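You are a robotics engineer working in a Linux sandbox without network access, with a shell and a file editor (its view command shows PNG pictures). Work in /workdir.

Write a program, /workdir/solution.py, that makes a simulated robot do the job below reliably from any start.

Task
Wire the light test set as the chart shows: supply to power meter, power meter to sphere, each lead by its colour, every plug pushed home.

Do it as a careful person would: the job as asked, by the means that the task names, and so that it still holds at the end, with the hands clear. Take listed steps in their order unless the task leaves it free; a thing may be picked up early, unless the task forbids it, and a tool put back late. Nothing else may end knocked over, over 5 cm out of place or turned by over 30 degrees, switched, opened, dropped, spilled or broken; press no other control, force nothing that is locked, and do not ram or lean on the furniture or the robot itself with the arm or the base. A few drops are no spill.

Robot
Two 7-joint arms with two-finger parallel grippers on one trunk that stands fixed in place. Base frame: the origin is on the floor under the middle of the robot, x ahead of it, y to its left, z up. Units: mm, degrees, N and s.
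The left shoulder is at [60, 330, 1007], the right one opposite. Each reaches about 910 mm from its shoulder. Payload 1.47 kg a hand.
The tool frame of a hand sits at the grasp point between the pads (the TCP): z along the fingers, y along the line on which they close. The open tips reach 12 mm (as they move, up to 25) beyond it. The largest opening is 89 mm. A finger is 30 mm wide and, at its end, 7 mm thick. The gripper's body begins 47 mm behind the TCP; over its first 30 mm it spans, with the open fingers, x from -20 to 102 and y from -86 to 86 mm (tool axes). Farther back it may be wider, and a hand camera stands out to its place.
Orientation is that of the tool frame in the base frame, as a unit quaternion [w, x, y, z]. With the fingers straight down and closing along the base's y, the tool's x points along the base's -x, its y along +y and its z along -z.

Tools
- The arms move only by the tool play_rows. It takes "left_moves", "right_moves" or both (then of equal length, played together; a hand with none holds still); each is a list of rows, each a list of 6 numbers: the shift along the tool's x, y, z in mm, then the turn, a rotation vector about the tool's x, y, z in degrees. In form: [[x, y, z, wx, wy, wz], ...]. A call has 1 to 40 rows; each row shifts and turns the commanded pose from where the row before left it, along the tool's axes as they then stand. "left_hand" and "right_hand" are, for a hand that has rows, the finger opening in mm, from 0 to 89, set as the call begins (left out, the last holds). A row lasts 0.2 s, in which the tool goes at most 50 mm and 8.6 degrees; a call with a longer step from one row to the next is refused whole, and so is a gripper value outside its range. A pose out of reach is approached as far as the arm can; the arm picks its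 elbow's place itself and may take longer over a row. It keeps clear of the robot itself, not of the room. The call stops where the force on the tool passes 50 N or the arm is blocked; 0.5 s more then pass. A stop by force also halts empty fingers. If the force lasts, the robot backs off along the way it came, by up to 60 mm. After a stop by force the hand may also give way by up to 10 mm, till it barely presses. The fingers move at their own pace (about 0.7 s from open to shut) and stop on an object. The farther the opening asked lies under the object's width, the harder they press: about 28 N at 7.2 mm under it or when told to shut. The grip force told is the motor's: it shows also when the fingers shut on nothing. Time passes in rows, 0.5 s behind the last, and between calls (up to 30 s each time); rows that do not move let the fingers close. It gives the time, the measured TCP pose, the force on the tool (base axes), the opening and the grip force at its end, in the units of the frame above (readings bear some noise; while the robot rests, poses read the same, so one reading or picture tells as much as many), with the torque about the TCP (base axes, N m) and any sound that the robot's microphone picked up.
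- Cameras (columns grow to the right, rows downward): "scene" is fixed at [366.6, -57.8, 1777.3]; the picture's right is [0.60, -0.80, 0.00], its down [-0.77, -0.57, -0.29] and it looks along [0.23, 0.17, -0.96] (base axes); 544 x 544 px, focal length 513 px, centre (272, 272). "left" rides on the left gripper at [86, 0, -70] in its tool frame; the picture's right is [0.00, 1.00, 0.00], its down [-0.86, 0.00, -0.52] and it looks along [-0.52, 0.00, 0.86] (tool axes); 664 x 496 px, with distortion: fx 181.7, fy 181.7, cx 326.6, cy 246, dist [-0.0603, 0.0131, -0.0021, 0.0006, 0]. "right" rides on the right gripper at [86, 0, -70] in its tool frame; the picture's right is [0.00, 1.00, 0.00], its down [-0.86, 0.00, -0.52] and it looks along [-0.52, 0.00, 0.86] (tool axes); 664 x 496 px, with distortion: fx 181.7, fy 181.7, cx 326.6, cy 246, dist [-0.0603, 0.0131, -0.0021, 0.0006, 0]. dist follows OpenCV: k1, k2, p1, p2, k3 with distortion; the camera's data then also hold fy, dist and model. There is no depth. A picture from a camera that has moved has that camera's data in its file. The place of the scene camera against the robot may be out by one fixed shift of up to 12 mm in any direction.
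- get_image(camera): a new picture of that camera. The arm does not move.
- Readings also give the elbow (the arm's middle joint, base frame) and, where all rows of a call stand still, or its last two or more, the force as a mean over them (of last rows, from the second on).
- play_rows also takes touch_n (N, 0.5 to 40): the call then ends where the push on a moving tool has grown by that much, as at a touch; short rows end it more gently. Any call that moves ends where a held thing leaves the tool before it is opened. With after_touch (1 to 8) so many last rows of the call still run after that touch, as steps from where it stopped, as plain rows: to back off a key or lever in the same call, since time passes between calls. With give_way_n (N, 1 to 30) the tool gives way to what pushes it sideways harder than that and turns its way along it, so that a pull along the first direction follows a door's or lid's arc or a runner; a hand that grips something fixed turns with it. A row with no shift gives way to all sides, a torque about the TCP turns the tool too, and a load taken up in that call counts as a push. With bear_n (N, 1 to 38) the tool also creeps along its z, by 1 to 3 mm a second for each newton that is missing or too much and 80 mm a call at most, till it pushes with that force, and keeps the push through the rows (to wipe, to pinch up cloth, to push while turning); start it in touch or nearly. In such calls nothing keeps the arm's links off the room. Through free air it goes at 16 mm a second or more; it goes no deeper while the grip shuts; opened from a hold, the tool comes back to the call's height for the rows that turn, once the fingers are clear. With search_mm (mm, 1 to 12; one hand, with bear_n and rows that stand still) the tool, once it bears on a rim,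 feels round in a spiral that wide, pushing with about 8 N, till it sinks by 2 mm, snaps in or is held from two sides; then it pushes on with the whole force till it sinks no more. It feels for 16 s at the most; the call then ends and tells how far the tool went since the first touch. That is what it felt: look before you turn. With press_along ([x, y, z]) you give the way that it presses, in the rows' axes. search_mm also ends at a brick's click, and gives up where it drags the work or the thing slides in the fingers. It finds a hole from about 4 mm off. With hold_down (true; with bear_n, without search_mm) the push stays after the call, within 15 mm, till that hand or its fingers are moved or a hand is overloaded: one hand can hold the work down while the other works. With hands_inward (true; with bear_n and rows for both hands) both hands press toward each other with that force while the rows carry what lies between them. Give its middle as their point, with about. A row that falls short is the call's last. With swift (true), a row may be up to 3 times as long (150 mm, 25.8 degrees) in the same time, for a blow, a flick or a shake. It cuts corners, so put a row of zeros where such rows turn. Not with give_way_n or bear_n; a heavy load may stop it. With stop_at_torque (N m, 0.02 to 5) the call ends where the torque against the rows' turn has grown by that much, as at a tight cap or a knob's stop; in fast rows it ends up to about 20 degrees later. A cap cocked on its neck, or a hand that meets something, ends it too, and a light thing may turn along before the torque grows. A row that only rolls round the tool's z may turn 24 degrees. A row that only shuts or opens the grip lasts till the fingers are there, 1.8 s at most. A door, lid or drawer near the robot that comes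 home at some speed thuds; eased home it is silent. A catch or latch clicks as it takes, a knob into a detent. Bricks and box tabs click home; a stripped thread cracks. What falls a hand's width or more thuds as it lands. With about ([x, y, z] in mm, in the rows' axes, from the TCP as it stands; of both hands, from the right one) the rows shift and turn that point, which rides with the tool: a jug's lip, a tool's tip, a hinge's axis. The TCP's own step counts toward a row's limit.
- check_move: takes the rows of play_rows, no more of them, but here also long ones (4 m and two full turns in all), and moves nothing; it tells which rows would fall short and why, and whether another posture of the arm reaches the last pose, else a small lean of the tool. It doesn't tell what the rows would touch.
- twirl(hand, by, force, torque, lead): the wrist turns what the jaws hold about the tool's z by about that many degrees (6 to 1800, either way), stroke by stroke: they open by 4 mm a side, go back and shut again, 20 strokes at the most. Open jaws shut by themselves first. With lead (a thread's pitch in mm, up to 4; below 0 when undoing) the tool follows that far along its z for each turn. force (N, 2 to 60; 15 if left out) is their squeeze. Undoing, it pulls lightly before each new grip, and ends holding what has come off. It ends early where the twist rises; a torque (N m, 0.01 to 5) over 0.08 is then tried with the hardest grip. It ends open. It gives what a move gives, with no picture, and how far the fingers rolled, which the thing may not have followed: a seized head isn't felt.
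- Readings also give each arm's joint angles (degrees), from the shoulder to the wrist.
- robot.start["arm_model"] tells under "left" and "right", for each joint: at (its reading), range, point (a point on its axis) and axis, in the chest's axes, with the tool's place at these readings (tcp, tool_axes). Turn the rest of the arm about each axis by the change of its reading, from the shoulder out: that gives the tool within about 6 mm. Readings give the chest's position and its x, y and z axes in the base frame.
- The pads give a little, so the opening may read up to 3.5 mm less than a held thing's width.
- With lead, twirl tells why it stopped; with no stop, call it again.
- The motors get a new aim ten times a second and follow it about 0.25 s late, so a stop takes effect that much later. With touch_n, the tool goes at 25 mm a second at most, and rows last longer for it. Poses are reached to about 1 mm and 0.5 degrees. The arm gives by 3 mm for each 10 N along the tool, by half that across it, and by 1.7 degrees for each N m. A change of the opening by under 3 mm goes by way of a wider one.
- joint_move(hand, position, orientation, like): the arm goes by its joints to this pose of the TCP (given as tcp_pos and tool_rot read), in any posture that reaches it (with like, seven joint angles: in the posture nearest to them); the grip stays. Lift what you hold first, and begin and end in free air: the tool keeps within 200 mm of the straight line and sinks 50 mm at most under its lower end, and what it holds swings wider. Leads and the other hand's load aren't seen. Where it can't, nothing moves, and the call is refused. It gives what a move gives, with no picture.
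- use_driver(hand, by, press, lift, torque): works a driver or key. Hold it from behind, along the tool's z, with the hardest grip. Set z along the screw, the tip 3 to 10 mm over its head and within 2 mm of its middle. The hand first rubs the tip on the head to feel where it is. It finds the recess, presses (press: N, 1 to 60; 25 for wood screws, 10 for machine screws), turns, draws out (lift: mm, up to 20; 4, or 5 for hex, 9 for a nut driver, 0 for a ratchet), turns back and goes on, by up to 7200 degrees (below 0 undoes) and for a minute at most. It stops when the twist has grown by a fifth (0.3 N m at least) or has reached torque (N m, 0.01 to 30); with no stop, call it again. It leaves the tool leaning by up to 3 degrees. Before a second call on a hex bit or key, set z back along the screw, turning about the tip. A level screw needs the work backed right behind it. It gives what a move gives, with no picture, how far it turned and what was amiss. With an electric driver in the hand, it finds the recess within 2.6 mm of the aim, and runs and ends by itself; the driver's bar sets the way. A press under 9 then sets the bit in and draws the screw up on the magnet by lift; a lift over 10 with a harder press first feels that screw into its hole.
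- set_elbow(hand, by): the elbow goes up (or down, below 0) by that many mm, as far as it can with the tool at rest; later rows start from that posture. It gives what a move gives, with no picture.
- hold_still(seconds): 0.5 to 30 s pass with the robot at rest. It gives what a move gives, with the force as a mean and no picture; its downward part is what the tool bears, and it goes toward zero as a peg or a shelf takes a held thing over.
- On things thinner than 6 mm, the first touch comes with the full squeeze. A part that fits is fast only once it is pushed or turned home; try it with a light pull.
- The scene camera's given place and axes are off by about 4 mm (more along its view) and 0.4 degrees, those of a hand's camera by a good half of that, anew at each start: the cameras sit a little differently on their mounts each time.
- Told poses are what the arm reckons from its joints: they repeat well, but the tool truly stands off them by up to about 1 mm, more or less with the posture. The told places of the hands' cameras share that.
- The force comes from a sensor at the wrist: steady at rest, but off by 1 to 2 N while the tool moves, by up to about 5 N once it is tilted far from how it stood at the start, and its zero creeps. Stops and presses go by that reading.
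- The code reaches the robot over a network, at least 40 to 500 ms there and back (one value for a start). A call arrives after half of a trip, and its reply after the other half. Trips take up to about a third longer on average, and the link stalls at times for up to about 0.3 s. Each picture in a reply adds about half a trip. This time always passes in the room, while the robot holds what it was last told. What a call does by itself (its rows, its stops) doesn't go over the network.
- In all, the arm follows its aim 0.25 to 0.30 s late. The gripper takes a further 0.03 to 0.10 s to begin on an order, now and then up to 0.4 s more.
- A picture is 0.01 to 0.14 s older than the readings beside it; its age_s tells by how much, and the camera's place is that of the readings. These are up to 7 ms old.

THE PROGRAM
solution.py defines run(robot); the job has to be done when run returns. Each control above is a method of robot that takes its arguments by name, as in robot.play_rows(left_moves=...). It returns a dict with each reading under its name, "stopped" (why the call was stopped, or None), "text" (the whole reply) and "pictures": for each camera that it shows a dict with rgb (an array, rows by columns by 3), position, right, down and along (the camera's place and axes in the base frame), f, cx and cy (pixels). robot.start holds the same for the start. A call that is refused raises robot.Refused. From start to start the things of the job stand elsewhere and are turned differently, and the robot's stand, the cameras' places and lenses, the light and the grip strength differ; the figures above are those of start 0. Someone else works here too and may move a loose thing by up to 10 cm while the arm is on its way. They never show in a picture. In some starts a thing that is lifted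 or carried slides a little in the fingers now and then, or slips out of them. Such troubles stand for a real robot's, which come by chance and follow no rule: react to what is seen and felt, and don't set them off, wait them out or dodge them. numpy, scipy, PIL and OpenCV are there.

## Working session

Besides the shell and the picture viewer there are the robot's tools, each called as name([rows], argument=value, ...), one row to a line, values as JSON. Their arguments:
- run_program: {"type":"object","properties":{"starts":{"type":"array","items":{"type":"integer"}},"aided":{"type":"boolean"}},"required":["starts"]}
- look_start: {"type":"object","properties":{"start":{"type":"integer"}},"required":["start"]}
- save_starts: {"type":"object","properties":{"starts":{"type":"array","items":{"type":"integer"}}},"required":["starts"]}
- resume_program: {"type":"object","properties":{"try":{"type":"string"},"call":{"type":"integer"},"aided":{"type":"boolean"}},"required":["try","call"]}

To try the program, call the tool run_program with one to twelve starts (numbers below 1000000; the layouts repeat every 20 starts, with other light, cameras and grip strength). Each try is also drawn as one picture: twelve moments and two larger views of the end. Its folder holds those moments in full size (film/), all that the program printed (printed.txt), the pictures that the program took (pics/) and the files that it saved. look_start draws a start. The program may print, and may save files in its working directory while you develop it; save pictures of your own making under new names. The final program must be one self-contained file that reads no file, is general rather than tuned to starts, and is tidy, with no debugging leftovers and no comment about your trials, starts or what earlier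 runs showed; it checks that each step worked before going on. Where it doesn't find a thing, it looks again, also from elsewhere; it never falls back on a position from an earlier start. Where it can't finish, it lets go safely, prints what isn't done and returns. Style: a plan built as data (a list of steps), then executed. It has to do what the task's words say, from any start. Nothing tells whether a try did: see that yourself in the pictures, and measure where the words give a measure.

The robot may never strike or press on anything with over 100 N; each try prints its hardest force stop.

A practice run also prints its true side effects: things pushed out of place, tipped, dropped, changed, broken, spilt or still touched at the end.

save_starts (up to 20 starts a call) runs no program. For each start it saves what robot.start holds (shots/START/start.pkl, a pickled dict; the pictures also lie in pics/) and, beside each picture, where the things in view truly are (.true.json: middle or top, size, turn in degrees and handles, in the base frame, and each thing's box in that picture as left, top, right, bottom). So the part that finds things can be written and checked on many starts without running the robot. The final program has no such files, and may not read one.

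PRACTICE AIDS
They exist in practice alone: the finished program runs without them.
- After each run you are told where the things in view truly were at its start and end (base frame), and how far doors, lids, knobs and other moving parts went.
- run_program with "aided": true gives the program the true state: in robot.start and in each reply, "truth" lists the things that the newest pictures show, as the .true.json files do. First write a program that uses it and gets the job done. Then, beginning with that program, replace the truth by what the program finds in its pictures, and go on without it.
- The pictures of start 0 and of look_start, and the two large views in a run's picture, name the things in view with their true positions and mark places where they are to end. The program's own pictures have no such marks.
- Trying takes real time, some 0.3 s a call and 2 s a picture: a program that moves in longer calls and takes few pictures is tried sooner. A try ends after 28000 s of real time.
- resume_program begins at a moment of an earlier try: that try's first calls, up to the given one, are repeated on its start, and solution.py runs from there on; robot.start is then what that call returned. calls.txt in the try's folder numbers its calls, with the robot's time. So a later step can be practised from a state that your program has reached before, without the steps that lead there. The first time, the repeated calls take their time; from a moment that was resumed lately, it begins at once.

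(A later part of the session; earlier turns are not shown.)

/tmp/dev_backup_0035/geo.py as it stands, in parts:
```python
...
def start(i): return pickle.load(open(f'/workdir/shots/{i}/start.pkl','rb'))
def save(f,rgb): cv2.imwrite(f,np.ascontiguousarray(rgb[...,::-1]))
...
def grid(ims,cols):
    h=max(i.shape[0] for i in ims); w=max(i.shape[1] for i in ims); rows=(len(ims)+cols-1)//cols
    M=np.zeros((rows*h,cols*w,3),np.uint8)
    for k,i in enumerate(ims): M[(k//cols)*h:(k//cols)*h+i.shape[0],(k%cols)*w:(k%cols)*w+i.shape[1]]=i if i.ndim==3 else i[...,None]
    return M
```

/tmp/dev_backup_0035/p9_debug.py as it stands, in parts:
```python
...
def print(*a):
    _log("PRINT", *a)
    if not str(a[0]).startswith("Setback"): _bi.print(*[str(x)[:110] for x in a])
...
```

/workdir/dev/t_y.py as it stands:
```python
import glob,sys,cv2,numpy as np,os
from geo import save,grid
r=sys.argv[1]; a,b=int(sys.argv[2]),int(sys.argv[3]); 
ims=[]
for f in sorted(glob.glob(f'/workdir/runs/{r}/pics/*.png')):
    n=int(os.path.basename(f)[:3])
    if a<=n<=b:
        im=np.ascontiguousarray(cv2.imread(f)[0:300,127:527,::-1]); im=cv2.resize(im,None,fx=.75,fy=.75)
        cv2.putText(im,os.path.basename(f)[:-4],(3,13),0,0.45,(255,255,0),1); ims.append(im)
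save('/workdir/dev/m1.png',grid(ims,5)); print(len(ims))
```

```bash
cd /workdir/dev; cat > ../solution.py <<'E'
def run(robot):
    print(robot.start["text"][:900])
E
python t_y.py 023_start999991 175 460
```

```text
41
```

View /workdir/dev/m1.png

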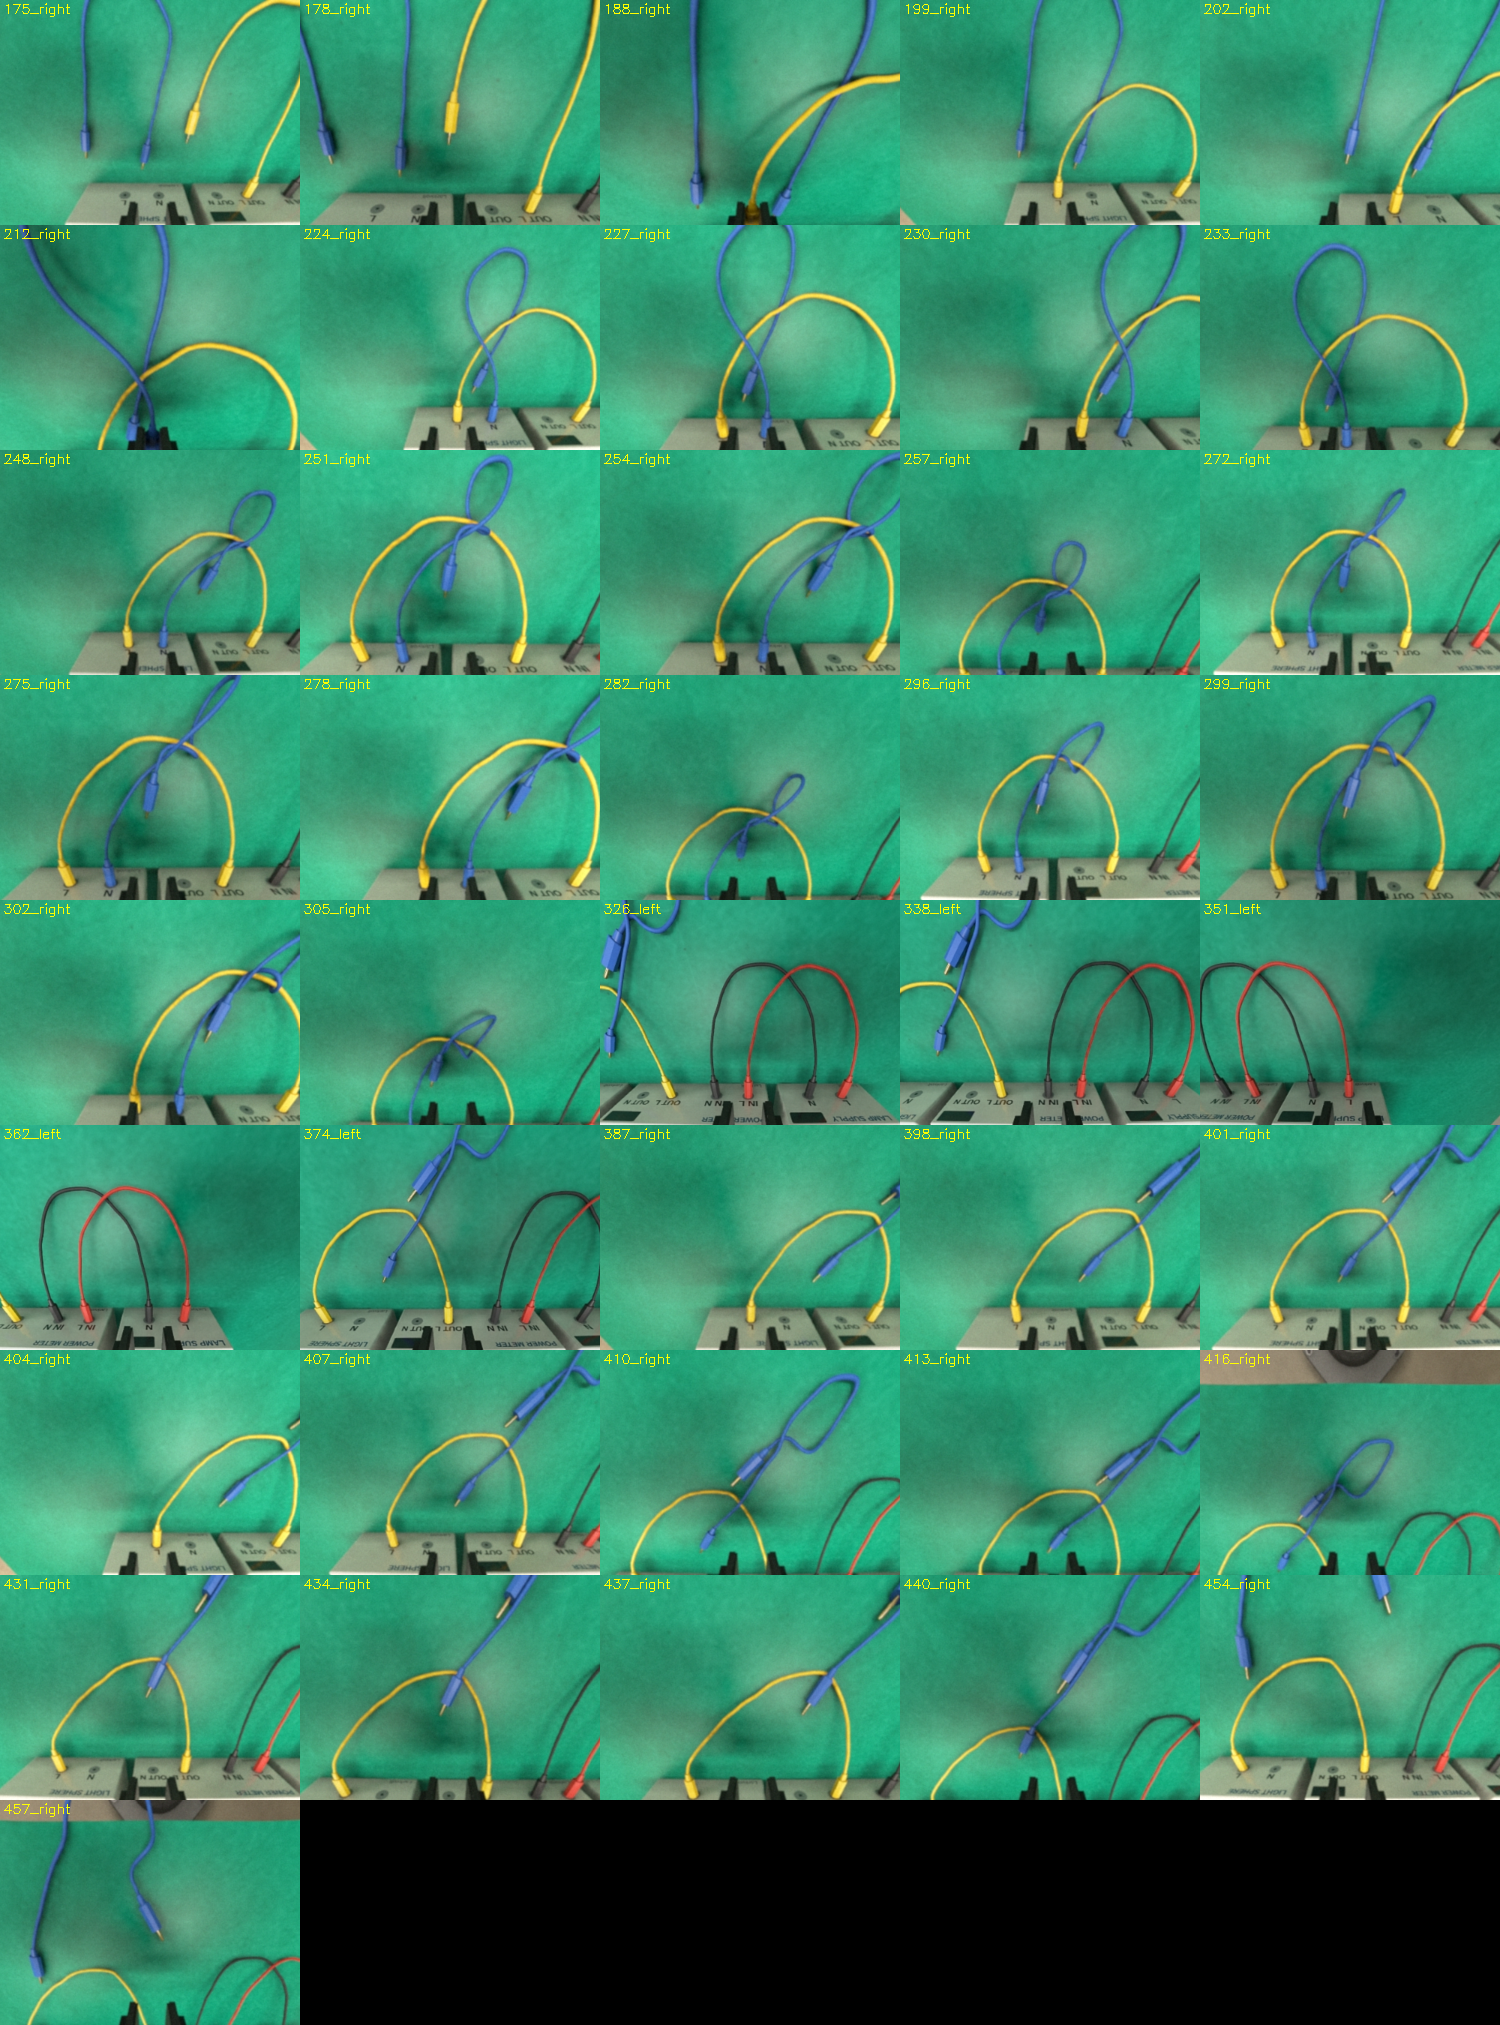

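resume_program(try="023_start999991", call=277)

```text
start 999991: the program ran to its end; ended at 548 s after 0 calls; force stops 0; side effects: lab lead blue is still touched; picture: runs/025_start999991/film.png
truly, at the start (base frame, mm): red lead middle [494.0, 279.0, 742.0]; red plug middle [612.0, 318.0, 747.0], turned -96.0 degrees; red plug middle [602.0, 219.0, 747.0], turned -96.0 degrees; black lead middle [534.0, 38.0, 742.0]; black plug middle [606.0, 139.0, 747.0], turned -59.0 degrees; black plug middle [657.0, 53.0, 747.0], turned -59.0 degrees; yellow lead middle [496.0, -89.0, 742.0]; yellow plug middle [615.0, -53.0, 747.0], turned -97.0 degrees; yellow plug middle [603.0, -152.0, 747.0], turned -97.0 degrees; blue lead middle [530.0, -248.0, 742.0]; blue plug middle [652.0, -224.0, 747.0], turned -103.0 degrees; blue plug middle [630.0, -321.0, 747.0], turned -103.0 degrees
truly, at the end (base frame, mm): red lead middle [594.0, 178.0, 760.0]; red plug middle [702.0, 260.0, 780.0], turned -90.0 degrees; red plug middle [702.0, 95.0, 780.0], turned -90.0 degrees; black lead middle [594.0, 116.0, 760.0]; black plug middle [702.0, 200.0, 780.0], turned -89.0 degrees; black plug middle [702.0, 40.0, 780.0], turned -90.0 degrees; yellow lead middle [611.0, -136.0, 809.0]; yellow plug middle [702.0, -40.0, 780.0], turned -90.0 degrees; yellow plug middle [702.0, -260.0, 780.0], turned -90.0 degrees; blue lead middle [578.0, -122.0, 839.0]; blue plug middle [609.0, -134.0, 829.0], turned -109.0 degrees; blue plug middle [701.0, -199.0, 781.0], turned -93.0 degrees
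time_s: 548.3
left_tcp_pos: [521.0, -85.7, 897.4]
left_tool_rot: [-0.009, 0.863, -0.505, -0.017]
left_contact_force: [2.1, -1.4, -2.2]
left_ft_torque: [-0.09, -0.07, 0.02]
left_gripper_width: 17.5
left_finger_force: 0.5
left_joint angles: [-102.0, -47.8, 124.8, 77.8, 37.8, 76.0, -38.9]
left_elbow: [151.1, 106.9, 1182.1]
right_tcp_pos: [401.0, -400.1, 999.5]
right_tool_rot: [-0.001, 0.001, 1.0, 0.0]
right_contact_force: [0.5, 0.3, 0.4]
right_ft_torque: [-0.05, 0.1, 0.02]
right_gripper_width: 25.7
right_finger_force: 0.2
right_joint angles: [-114.3, 55.6, 125.1, 131.9, -42.4, 88.7, -151.7]
right_elbow: [7.2, -552.0, 1197.2]
left joints allow a turn about the tool's z of: [150.0, -220.0]
chest position: [0.1, 0.0, 1007.0]
chest axes: [[1.0, 0.0, -0.0001], [0.0, 1.0, 0.0001], [0.0001, -0.0001, 1.0]]
```

resume_program(try="023_start999991", call=278)

```text
start 999991: the program ran to its end; ended at 550 s after 0 calls; force stops 1, the hardest at 64 N; side effects: none; picture: runs/026_start999991/film.png
truly, at the start (base frame, mm): red lead middle [494.0, 279.0, 742.0]; red plug middle [612.0, 318.0, 747.0], turned -96.0 degrees; red plug middle [602.0, 219.0, 747.0], turned -96.0 degrees; black lead middle [534.0, 38.0, 742.0]; black plug middle [606.0, 139.0, 747.0], turned -59.0 degrees; black plug middle [657.0, 53.0, 747.0], turned -59.0 degrees; yellow lead middle [496.0, -89.0, 742.0]; yellow plug middle [615.0, -53.0, 747.0], turned -97.0 degrees; yellow plug middle [603.0, -152.0, 747.0], turned -97.0 degrees; blue lead middle [530.0, -248.0, 742.0]; blue plug middle [652.0, -224.0, 747.0], turned -103.0 degrees; blue plug middle [630.0, -321.0, 747.0], turned -103.0 degrees
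truly, at the end (base frame, mm): red lead middle [594.0, 178.0, 760.0]; red plug middle [702.0, 260.0, 780.0], turned -90.0 degrees; red plug middle [702.0, 95.0, 780.0], turned -90.0 degrees; black lead middle [594.0, 116.0, 760.0]; black plug middle [702.0, 200.0, 780.0], turned -89.0 degrees; black plug middle [702.0, 40.0, 780.0], turned -90.0 degrees; yellow lead middle [610.0, -128.0, 803.0]; yellow plug middle [702.0, -40.0, 781.0], turned -89.0 degrees; yellow plug middle [701.0, -259.0, 780.0], turned -92.0 degrees; blue lead middle [558.0, -73.0, 835.0]; blue plug middle [586.0, -109.0, 790.0], turned -98.0 degrees; blue plug middle [639.0, -140.0, 748.0], turned -126.0 degrees
time_s: 550.1
left_tcp_pos: [512.4, -42.6, 902.7]
left_tool_rot: [-0.007, 0.784, -0.62, 0.009]
left_contact_force: [-2.4, -1.0, -2.0]
left_ft_torque: [0.16, -0.31, 0.02]
left_gripper_width: 17.5
left_finger_force: 0.1
left_joint angles: [-96.5, -37.8, 123.5, 93.6, 33.3, 66.0, -57.6]
left_elbow: [127.1, 133.9, 1221.1]
right_tcp_pos: [401.2, -400.0, 999.3]
right_tool_rot: [-0.001, 0.001, 1.0, 0.001]
right_contact_force: [0.5, 0.2, -0.1]
right_ft_torque: [-0.04, 0.08, 0.03]
right_gripper_width: 25.7
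right_finger_force: 0.2
right_joint angles: [-114.2, 55.6, 125.1, 131.9, -42.4, 88.7, -151.7]
right_elbow: [7.2, -552.0, 1198.2]
left joints allow a turn about the tool's z of: [130.0, -250.0]
chest position: [0.1, -0.1, 1007.0]
chest axes: [[1.0, 0.0, -0.0001], [0.0, 1.0, 0.0002], [0.0001, -0.0002, 1.0]]
heard: pop
stops so far: 1, the hardest at 64 N
stopped in row 4 (left hand): the force on
```

View /workdir/runs/025_start999991/film.png

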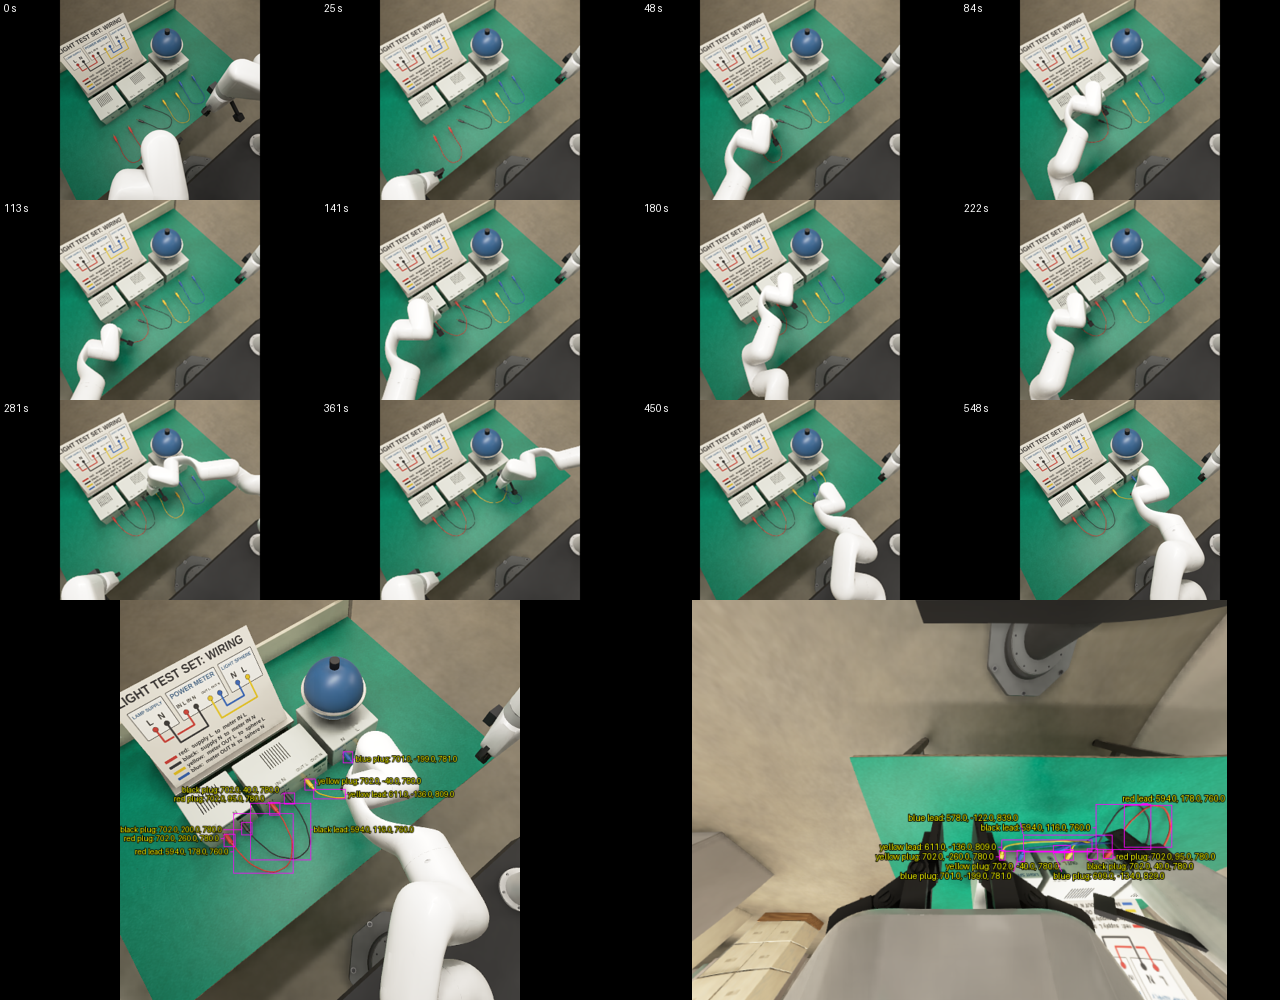

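```bash
cd /workdir/dev; cat > ../solution.py <<'E'
import numpy as np
def run(robot):
    def show(tag, r):
        print(tag, r["left_tcp_pos"], r["left_contact_force"], r["left_ft_torque"], r["left_gripper_width"], r["stopped"])
    robot.get_image(camera="left"); robot.get_image(camera="right")
    for w in (35, 60, 89):
        show(w, robot.play_rows(left_moves=[[0]*6]*4, left_hand=w))
        robot.get_image(camera="left")
E
```

```text
(no output)
```

resume_program(try="023_start999991", call=277)

```text
start 999991: the program ran to its end; ended at 556 s after 8 calls; force stops 0; side effects: none; picture: runs/027_start999991/film.png
truly, at the start (base frame, mm): red lead middle [494.0, 279.0, 742.0]; red plug middle [612.0, 318.0, 747.0], turned -96.0 degrees; red plug middle [602.0, 219.0, 747.0], turned -96.0 degrees; black lead middle [534.0, 38.0, 742.0]; black plug middle [606.0, 139.0, 747.0], turned -59.0 degrees; black plug middle [657.0, 53.0, 747.0], turned -59.0 degrees; yellow lead middle [496.0, -89.0, 742.0]; yellow plug middle [615.0, -53.0, 747.0], turned -97.0 degrees; yellow plug middle [603.0, -152.0, 747.0], turned -97.0 degrees; blue lead middle [530.0, -248.0, 742.0]; blue plug middle [652.0, -224.0, 747.0], turned -103.0 degrees; blue plug middle [630.0, -321.0, 747.0], turned -103.0 degrees
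truly, at the end (base frame, mm): red lead middle [594.0, 178.0, 760.0]; red plug middle [702.0, 260.0, 780.0], turned -90.0 degrees; red plug middle [702.0, 95.0, 780.0], turned -90.0 degrees; black lead middle [594.0, 116.0, 760.0]; black plug middle [702.0, 200.0, 780.0], turned -89.0 degrees; black plug middle [702.0, 40.0, 780.0], turned -90.0 degrees; yellow lead middle [601.0, -146.0, 763.0]; yellow plug middle [702.0, -40.0, 780.0], turned -90.0 degrees; yellow plug middle [702.0, -260.0, 780.0], turned -91.0 degrees; blue lead middle [570.0, -131.0, 758.0]; blue plug middle [599.0, -150.0, 748.0], turned -112.0 degrees; blue plug middle [701.0, -200.0, 780.0], turned -91.0 degrees
35 [520.8, -84.9, 897.5] [0.5, -1.0, -1.4] [-0.02, -0.1, 0.0] 34.8 None
60 [520.8, -84.9, 897.6] [-0.4, 0.0, -0.5] [-0.02, -0.04, 0.03] 59.5 None
89 [520.8, -84.9, 897.6] [-0.3, 0.0, -0.4] [-0.02, -0.03, 0.03] 88.8 None
```

```bash
cd /workdir/dev; ls ../runs/027_start999991/pics | tail -12; python - <<'E'
import glob,cv2,numpy as np,os
from geo import save,grid
fs=sorted(glob.glob('/workdir/runs/027_start999991/pics/*.png'))[-5:]
ims=[np.ascontiguousarray(cv2.imread(f)[40:420,80:580,::-1]) for f in fs]
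for im,f in zip(ims,fs): cv2.putText(im,os.path.basename(f),(3,13),0,0.45,(255,255,0),1)
save('m1.png',grid(ims,3))
E
```

```text
323_left.json
323_left.png
324_right.json
324_right.png
326_left.json
326_left.png
328_left.json
328_left.png
330_left.json
330_left.png
```

View /workdir/dev/m1.png

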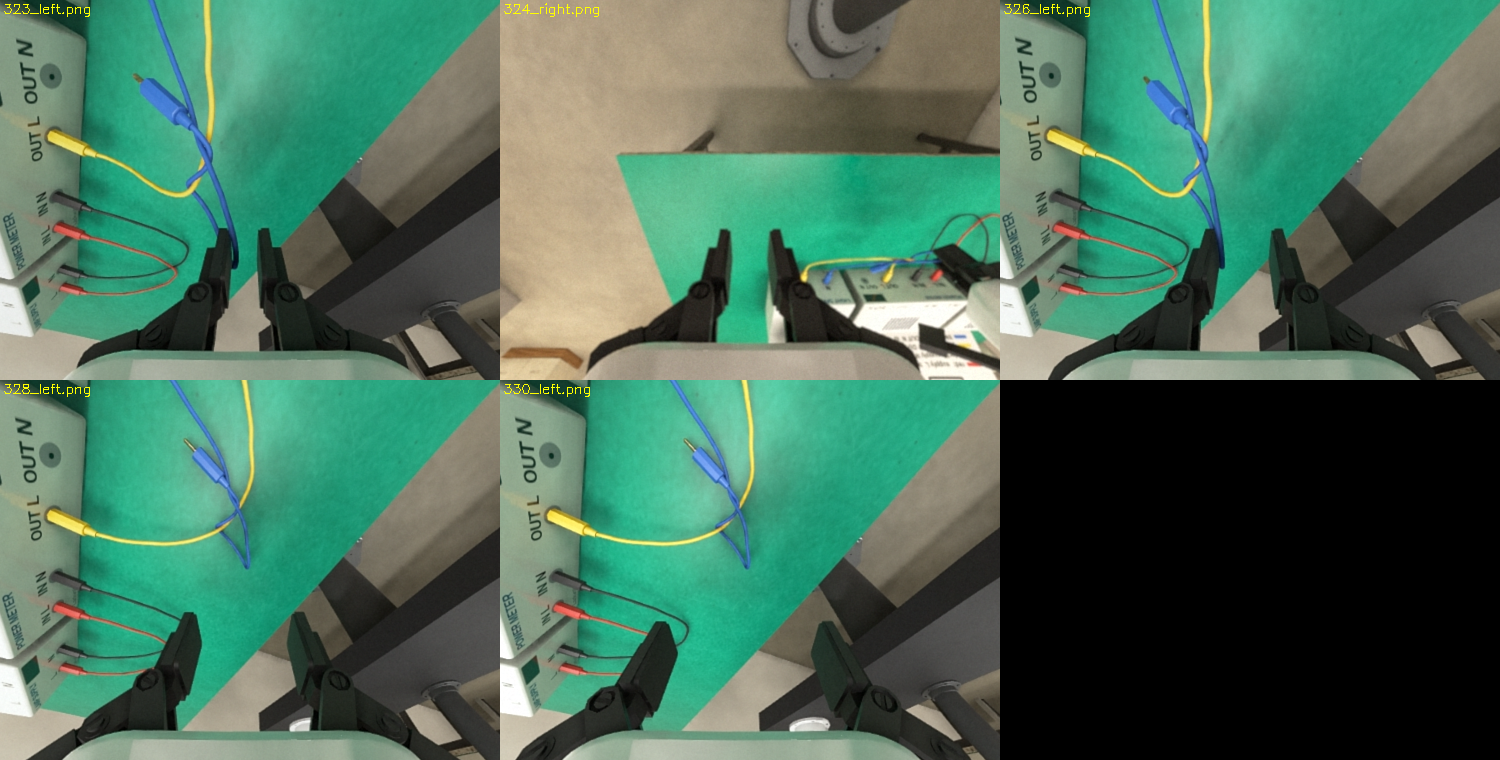

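```bash
cd /workdir/dev; cat ../runs/023_start500000/printed.txt; awk '{print $1":"$2":"substr($4,1,5)}' ../runs/023_start500000/calls.txt | sed -n 15,130p | tr '\n' ' '; echo; grep -h "< find_panel" ../runs/01[678]_*/log.txt | sed -E 's/.*array\(\[([^]]*)\].*/\1/' | awk -F, '{print $3-780}' | sort -n | tr '\n' ' '; echo; cat > ../solution.py <<'E'
def run(robot):
    print(robot.start["text"][:420])
    robot.get_image(camera="left"); robot.get_image(camera="right")
E
```

```text
Setback: the fingers shut to 0.0 mm, which is not the width they went for.
Setback: the fingers shut to 0.0 mm, which is not the width they went for.
Setback: the fingers shut to 0.0 mm, which is not the width they went for.
All four leads are wired as the chart shows.
15:25.5:play_ 16:25.6:get_i 17:27.8:play_ 18:28.8:play_ 19:30.9:check 20:33.7:play_ 21:33.8:get_i 22:35.2:check 23:36.6:play_ 24:37.8:set_e 25:37.9:get_i 26:38.4:check 27:39.6:play_ 28:39.6:get_i 29:40.8:check 30:42.0:play_ 31:42.0:get_i 32:42.2:check 33:43.8:play_ 34:43.9:get_i 35:45.1:check 36:47.0:play_ 37:49.3:play_ 38:52.8:play_ 39:54.2:play_ 40:56.0:play_ 41:61.7:play_ 42:64.1:play_ 43:65.2:play_ 44:65.2:check 45:68.0:play_ 46:68.1:get_i 47:69.6:check 48:71.0:play_ 49:71.1:get_i 50:71.6:check 51:72.8:play_ 52:72.9:get_i 53:73.9:check 54:75.3:play_ 55:75.4:get_i 56:75.6:check 57:77.2:play_ 58:77.3:get_i 59:78.4:check 60:85.4:play_ 61:87.8:play_ 62:91.2:play_ 63:92.6:play_ 64:94.7:play_ 65:100.4:play_ 66:106.8:play_ 67:111.0:joint 68:112.0:play_ 69:112.1:check 70:115.1:play_ 71:115.1:get_i 72:116.6:check 73:118.0:play_ 74:119.1:set_e 75:119.2:get_i 76:119.7:check 77:120.9:play_ 78:121.0:get_i 79:121.9:check 80:123.3:play_ 81:123.4:get_i 82:123.5:check 83:125.1:play_ 84:125.2:get_i 85:126.3:check 86:128.3:play_ 87:130.7:play_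 88:134.1:play_ 89:135.8:play_ 90:137.6:play_ 91:143.3:play_ 92:145.8:play_ 93:146.8:play_ 94:146.9:check 95:150.5:play_ 96:150.5:get_i 97:151.8:check 98:153.4:play_ 99:153.5:get_i 100:153.9:check 101:155.7:play_ 102:155.8:get_i 103:156.7:check 104:159.3:play_ 105:161.7:play_ 106:166.2:play_ 107:167.0:play_ 108:168.4:play_ 109:173.6:play_ 110:173.7:get_i 111:175.2:play_ 112:178.7:play_ 113:182.8:play_ 114:184.0:play_ 115:185.5:play_ 116:186.9:play_ 117:192.4:play_ 118:192.4:check 119:193.9:play_ 120:193.9:get_i 121:195.1:check 122:196.3:play_ 123:196.4:get_i 124:197.4:check 125:199.2:play_ 126:201.6:play_ 127:205.6:play_ 128:206.4:play_ 129:208.1:play_ 130:215.6:play_ 
-3.4 -1.3 -1.2 -1.1 -1.1 -1 -0.9 -0.9 -0.3 -0.3 -0.3 -0.2 -0.2 -0.2 0.1 0.1 0.3 0.4 0.6 0.6 0.7 0.8 0.8 0.9 1 1.2 1.4 1.4 1.8 1.8 2.1 2.3 2.4 
```

resume_program(try="023_start500000", call=38)

```text
start 500000: the program ran to its end; ended at 53 s after 2 calls; force stops 0; side effects: none; picture: runs/028_start500000/film.png
truly, at the start (base frame, mm): red lead middle [397.0, 124.0, 739.0]; red plug middle [491.0, 204.0, 747.0], turned -73.0 degrees; red plug middle [519.0, 109.0, 747.0], turned -73.0 degrees; black lead middle [509.0, 59.0, 745.0]; black plug middle [600.0, 137.0, 747.0], turned -71.0 degrees; black plug middle [632.0, 42.0, 747.0], turned -71.0 degrees; yellow lead middle [502.0, -46.0, 742.0]; yellow plug middle [620.0, -8.0, 747.0], turned -96.0 degrees; yellow plug middle [610.0, -107.0, 747.0], turned -96.0 degrees; blue lead middle [445.0, -261.0, 742.0]; blue plug middle [554.0, -201.0, 747.0], turned -85.0 degrees; blue plug middle [563.0, -301.0, 747.0], turned -85.0 degrees
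truly, at the end (base frame, mm): red lead middle [397.0, 124.0, 739.0]; red plug middle [491.0, 204.0, 747.0], turned -73.0 degrees; red plug middle [519.0, 109.0, 747.0], turned -73.0 degrees; black lead middle [509.0, 59.0, 745.0]; black plug middle [600.0, 137.0, 747.0], turned -71.0 degrees; black plug middle [632.0, 42.0, 747.0], turned -71.0 degrees; yellow lead middle [502.0, -46.0, 742.0]; yellow plug middle [620.0, -8.0, 747.0], turned -96.0 degrees; yellow plug middle [610.0, -107.0, 747.0], turned -96.0 degrees; blue lead middle [445.0, -261.0, 742.0]; blue plug middle [554.0, -201.0, 747.0], turned -85.0 degrees; blue plug middle [563.0, -301.0, 747.0], turned -85.0 degrees
time_s: 52.8
left_tcp_pos: [511.0, 105.2, 774.2]
left_tool_rot: [0.035, -0.155, 0.987, 0.006]
left_contact_force: [-0.2, 0.0, 0.2]
left_ft_torque: [0.01, -0.02, 0.01]
left_gripper_width: 25.7
left_finger_force: 0.0
left_joint angles: [-34.4, 50.4, 68.0, 118.4, -64.2, 55.9, -92.9]
left_elbow: [283.9, 425.0, 1178.1]
right_tcp_pos: [400.1, -400.5, 999.9]
right_tool_rot: [-0.002, 0.001, 1.0, 0.0]
right_contact_force: [-0
```

```bash
cd /workdir/dev; grep -n -m3 -A7 "> take" ../runs/024_start500000/log.txt | cut -c1-200 | head -30; grep -m1 "< choose_move" ../runs/024_start500000/log.txt; grep "< find_panel" ../runs/024_start500000/log.txt
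```

```text
40:[  43.2] > take meter IN L
41-[  46.3]     #36 play_rows l 6 {'left_hand': 26.0} p [511.2 106.4 833.1] ytr [18.2  4.1  0.3] F [-0.2  0.2  0. ] w 25.7 J [-39  46 -96] 
42-[  48.7]     #37 play_rows l 3 {'touch_n': 7.0} p [511.  105.5 793.7] ytr [18.2  4.  -0.4] F [-0.1  0.2  0.2] w 25.7 J [-37  49 -94] 
43-[  52.1]     #38 play_rows l 14 {'touch_n': 3.0} p [511.  105.7 772. ] ytr [18.2  4.  -0.4] F [0.1 0.1 0. ] w 25.7 J [-35  51 -92] 
44-[  53.7]     #39 play_rows l 3 {'left_hand': 0.0} p [511.2 105.4 773.1] ytr [18.2  4.1 -0.4] F [ 0.1 -0.2  0.3] w 13.2 J [-35  50 -93] 
45-[  61.9]     #40 play_rows l 13 {'touch_n': 7.0} p [578.6  91.6 784.1] ytr [0.4 3.9 0.4] F [-0.2 -0.1  0.1] w 13.2 J [ -28   58 -117] 
46-[  61.9] > put_down meter IN L
47-[  62.7]     #41 play_rows l 1 {'touch_n': 7.0} p [578.6  91.6 784.3] ytr [0.2 3.9 0.3] F [ 0.1  0.  -0.2] w 13.2 J [ -28   58 -117] 
--
65:[  78.2] > take meter IN N
66-[  81.0]     #55 play_rows l 6 {'left_hand': 26.0} p [621.4  38.7 829.3] ytr [18.2  9.7 -0.1] F [-0.1 -0.1  0.2] w 25.9 J [-14  56 -99] 
67-[  83.3]     #56 play_rows l 3 {'touch_n': 7.0} p [621.8  38.  791.4] ytr [18.3 10.   0.4] F [ 0.  -0.3  0.4] w 25.9 J [-13  59 -97] 
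68-[  87.9]     #57 play_rows l 25 {'touch_n': 3.0} p [623.3  38.2 768.4] ytr [18.3 10.2  0.3] F [-0.3  0.2  0.9] w 25.9 J [-12  60 -97] stopped in row 20 (left hand): the force on the tool changed by
69-[  88.7]     #58 play_rows l 1 {} p [621.9  38.6 769.4] ytr [18.3 10.2  0.3] F [ 0.  -0.1  0.2] w 25.9 J [-12  60 -96] 
70-[  90.1]     #59 play_rows l 3 {'left_hand': 0.0} p [621.9  38.6 769.4] ytr [18.3 10.2  0.3] F [ 0.  -0.2  0.1] w 13.9 J [-12  60 -96] 
71-[  95.3]     #60 play_rows l 11 {'touch_n': 7.0} p [622.1  39.9 804.1] ytr [-0.  10.  -0.1] F [ 0.  -0.4  0.1] w 13.9 J [ -17   58 -116] 
72-[  95.3] > insert meter IN N
--
95:[ 119.6] > take supply N
96-[ 122.4]     #77 play_rows l 6 {'left_hand': 26.0} p [585.9 133.7 829.5] ytr [18.9  9.8 -0.2] F [-0.1  0.1  0.2] w 25.9 J [ -33   44 -102] 
97-[ 124.8]     #78 play_rows l 3 {'touch_n': 7.0} p [587.4 132.7 789.9] ytr [18.9  9.7  0.5] F [ 0.  -0.1  0.6] w 25.9 J [-30  49 -99] 
98-[ 128.9]     #79 play_rows l 25 {'touch_n': 3.0} p [586.7 132.1 768.2] ytr [18.9  9.7  0.4] F [0.1 0.1 0.6] w 25.7 J [-28  50 -97] stopped in row 18 (left hand): the force on the tool changed by as
99-[ 129.7]     #80 play_rows l 1 {} p [586.7 133.6 769.6] ytr [18.9  9.7  0.4] F [ 0.  -0.2  0.4] w 25.9 J [-29  50 -98] 
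100-[ 131.3]     #81 play_rows l 3 {'left_hand': 0.0} p [586.6 133.5 769.5] ytr [18.8  9.9  0.2] F [ 0.  -0.1  0.4] w 13.9 J [-29  50 -97] 
101-[ 138.9]     #82 play_rows l 12 {'touch_n': 7.0} p [621.9 199.5 802.3] ytr [-0.2  9.9  0.1] F [ 0.2 -0.1  0.1] w 13.7 J [ -41   51 -127] 
102-[ 138.9] > insert supply N
[  43.2] < choose_move G(light o26 t4 a-5 c4.8 r0) cost 80 back 0 <red [517.5 108.  749.4] 18 m0.04 err(1.3,-0.6,2.4,1.2)> to [585.1  91.5 761.4] 0
[  28.5] < find_panel Panel(first=array([712.4, 260.1, 782.4]), yaw=np.float64(0.06398305980686399))
```

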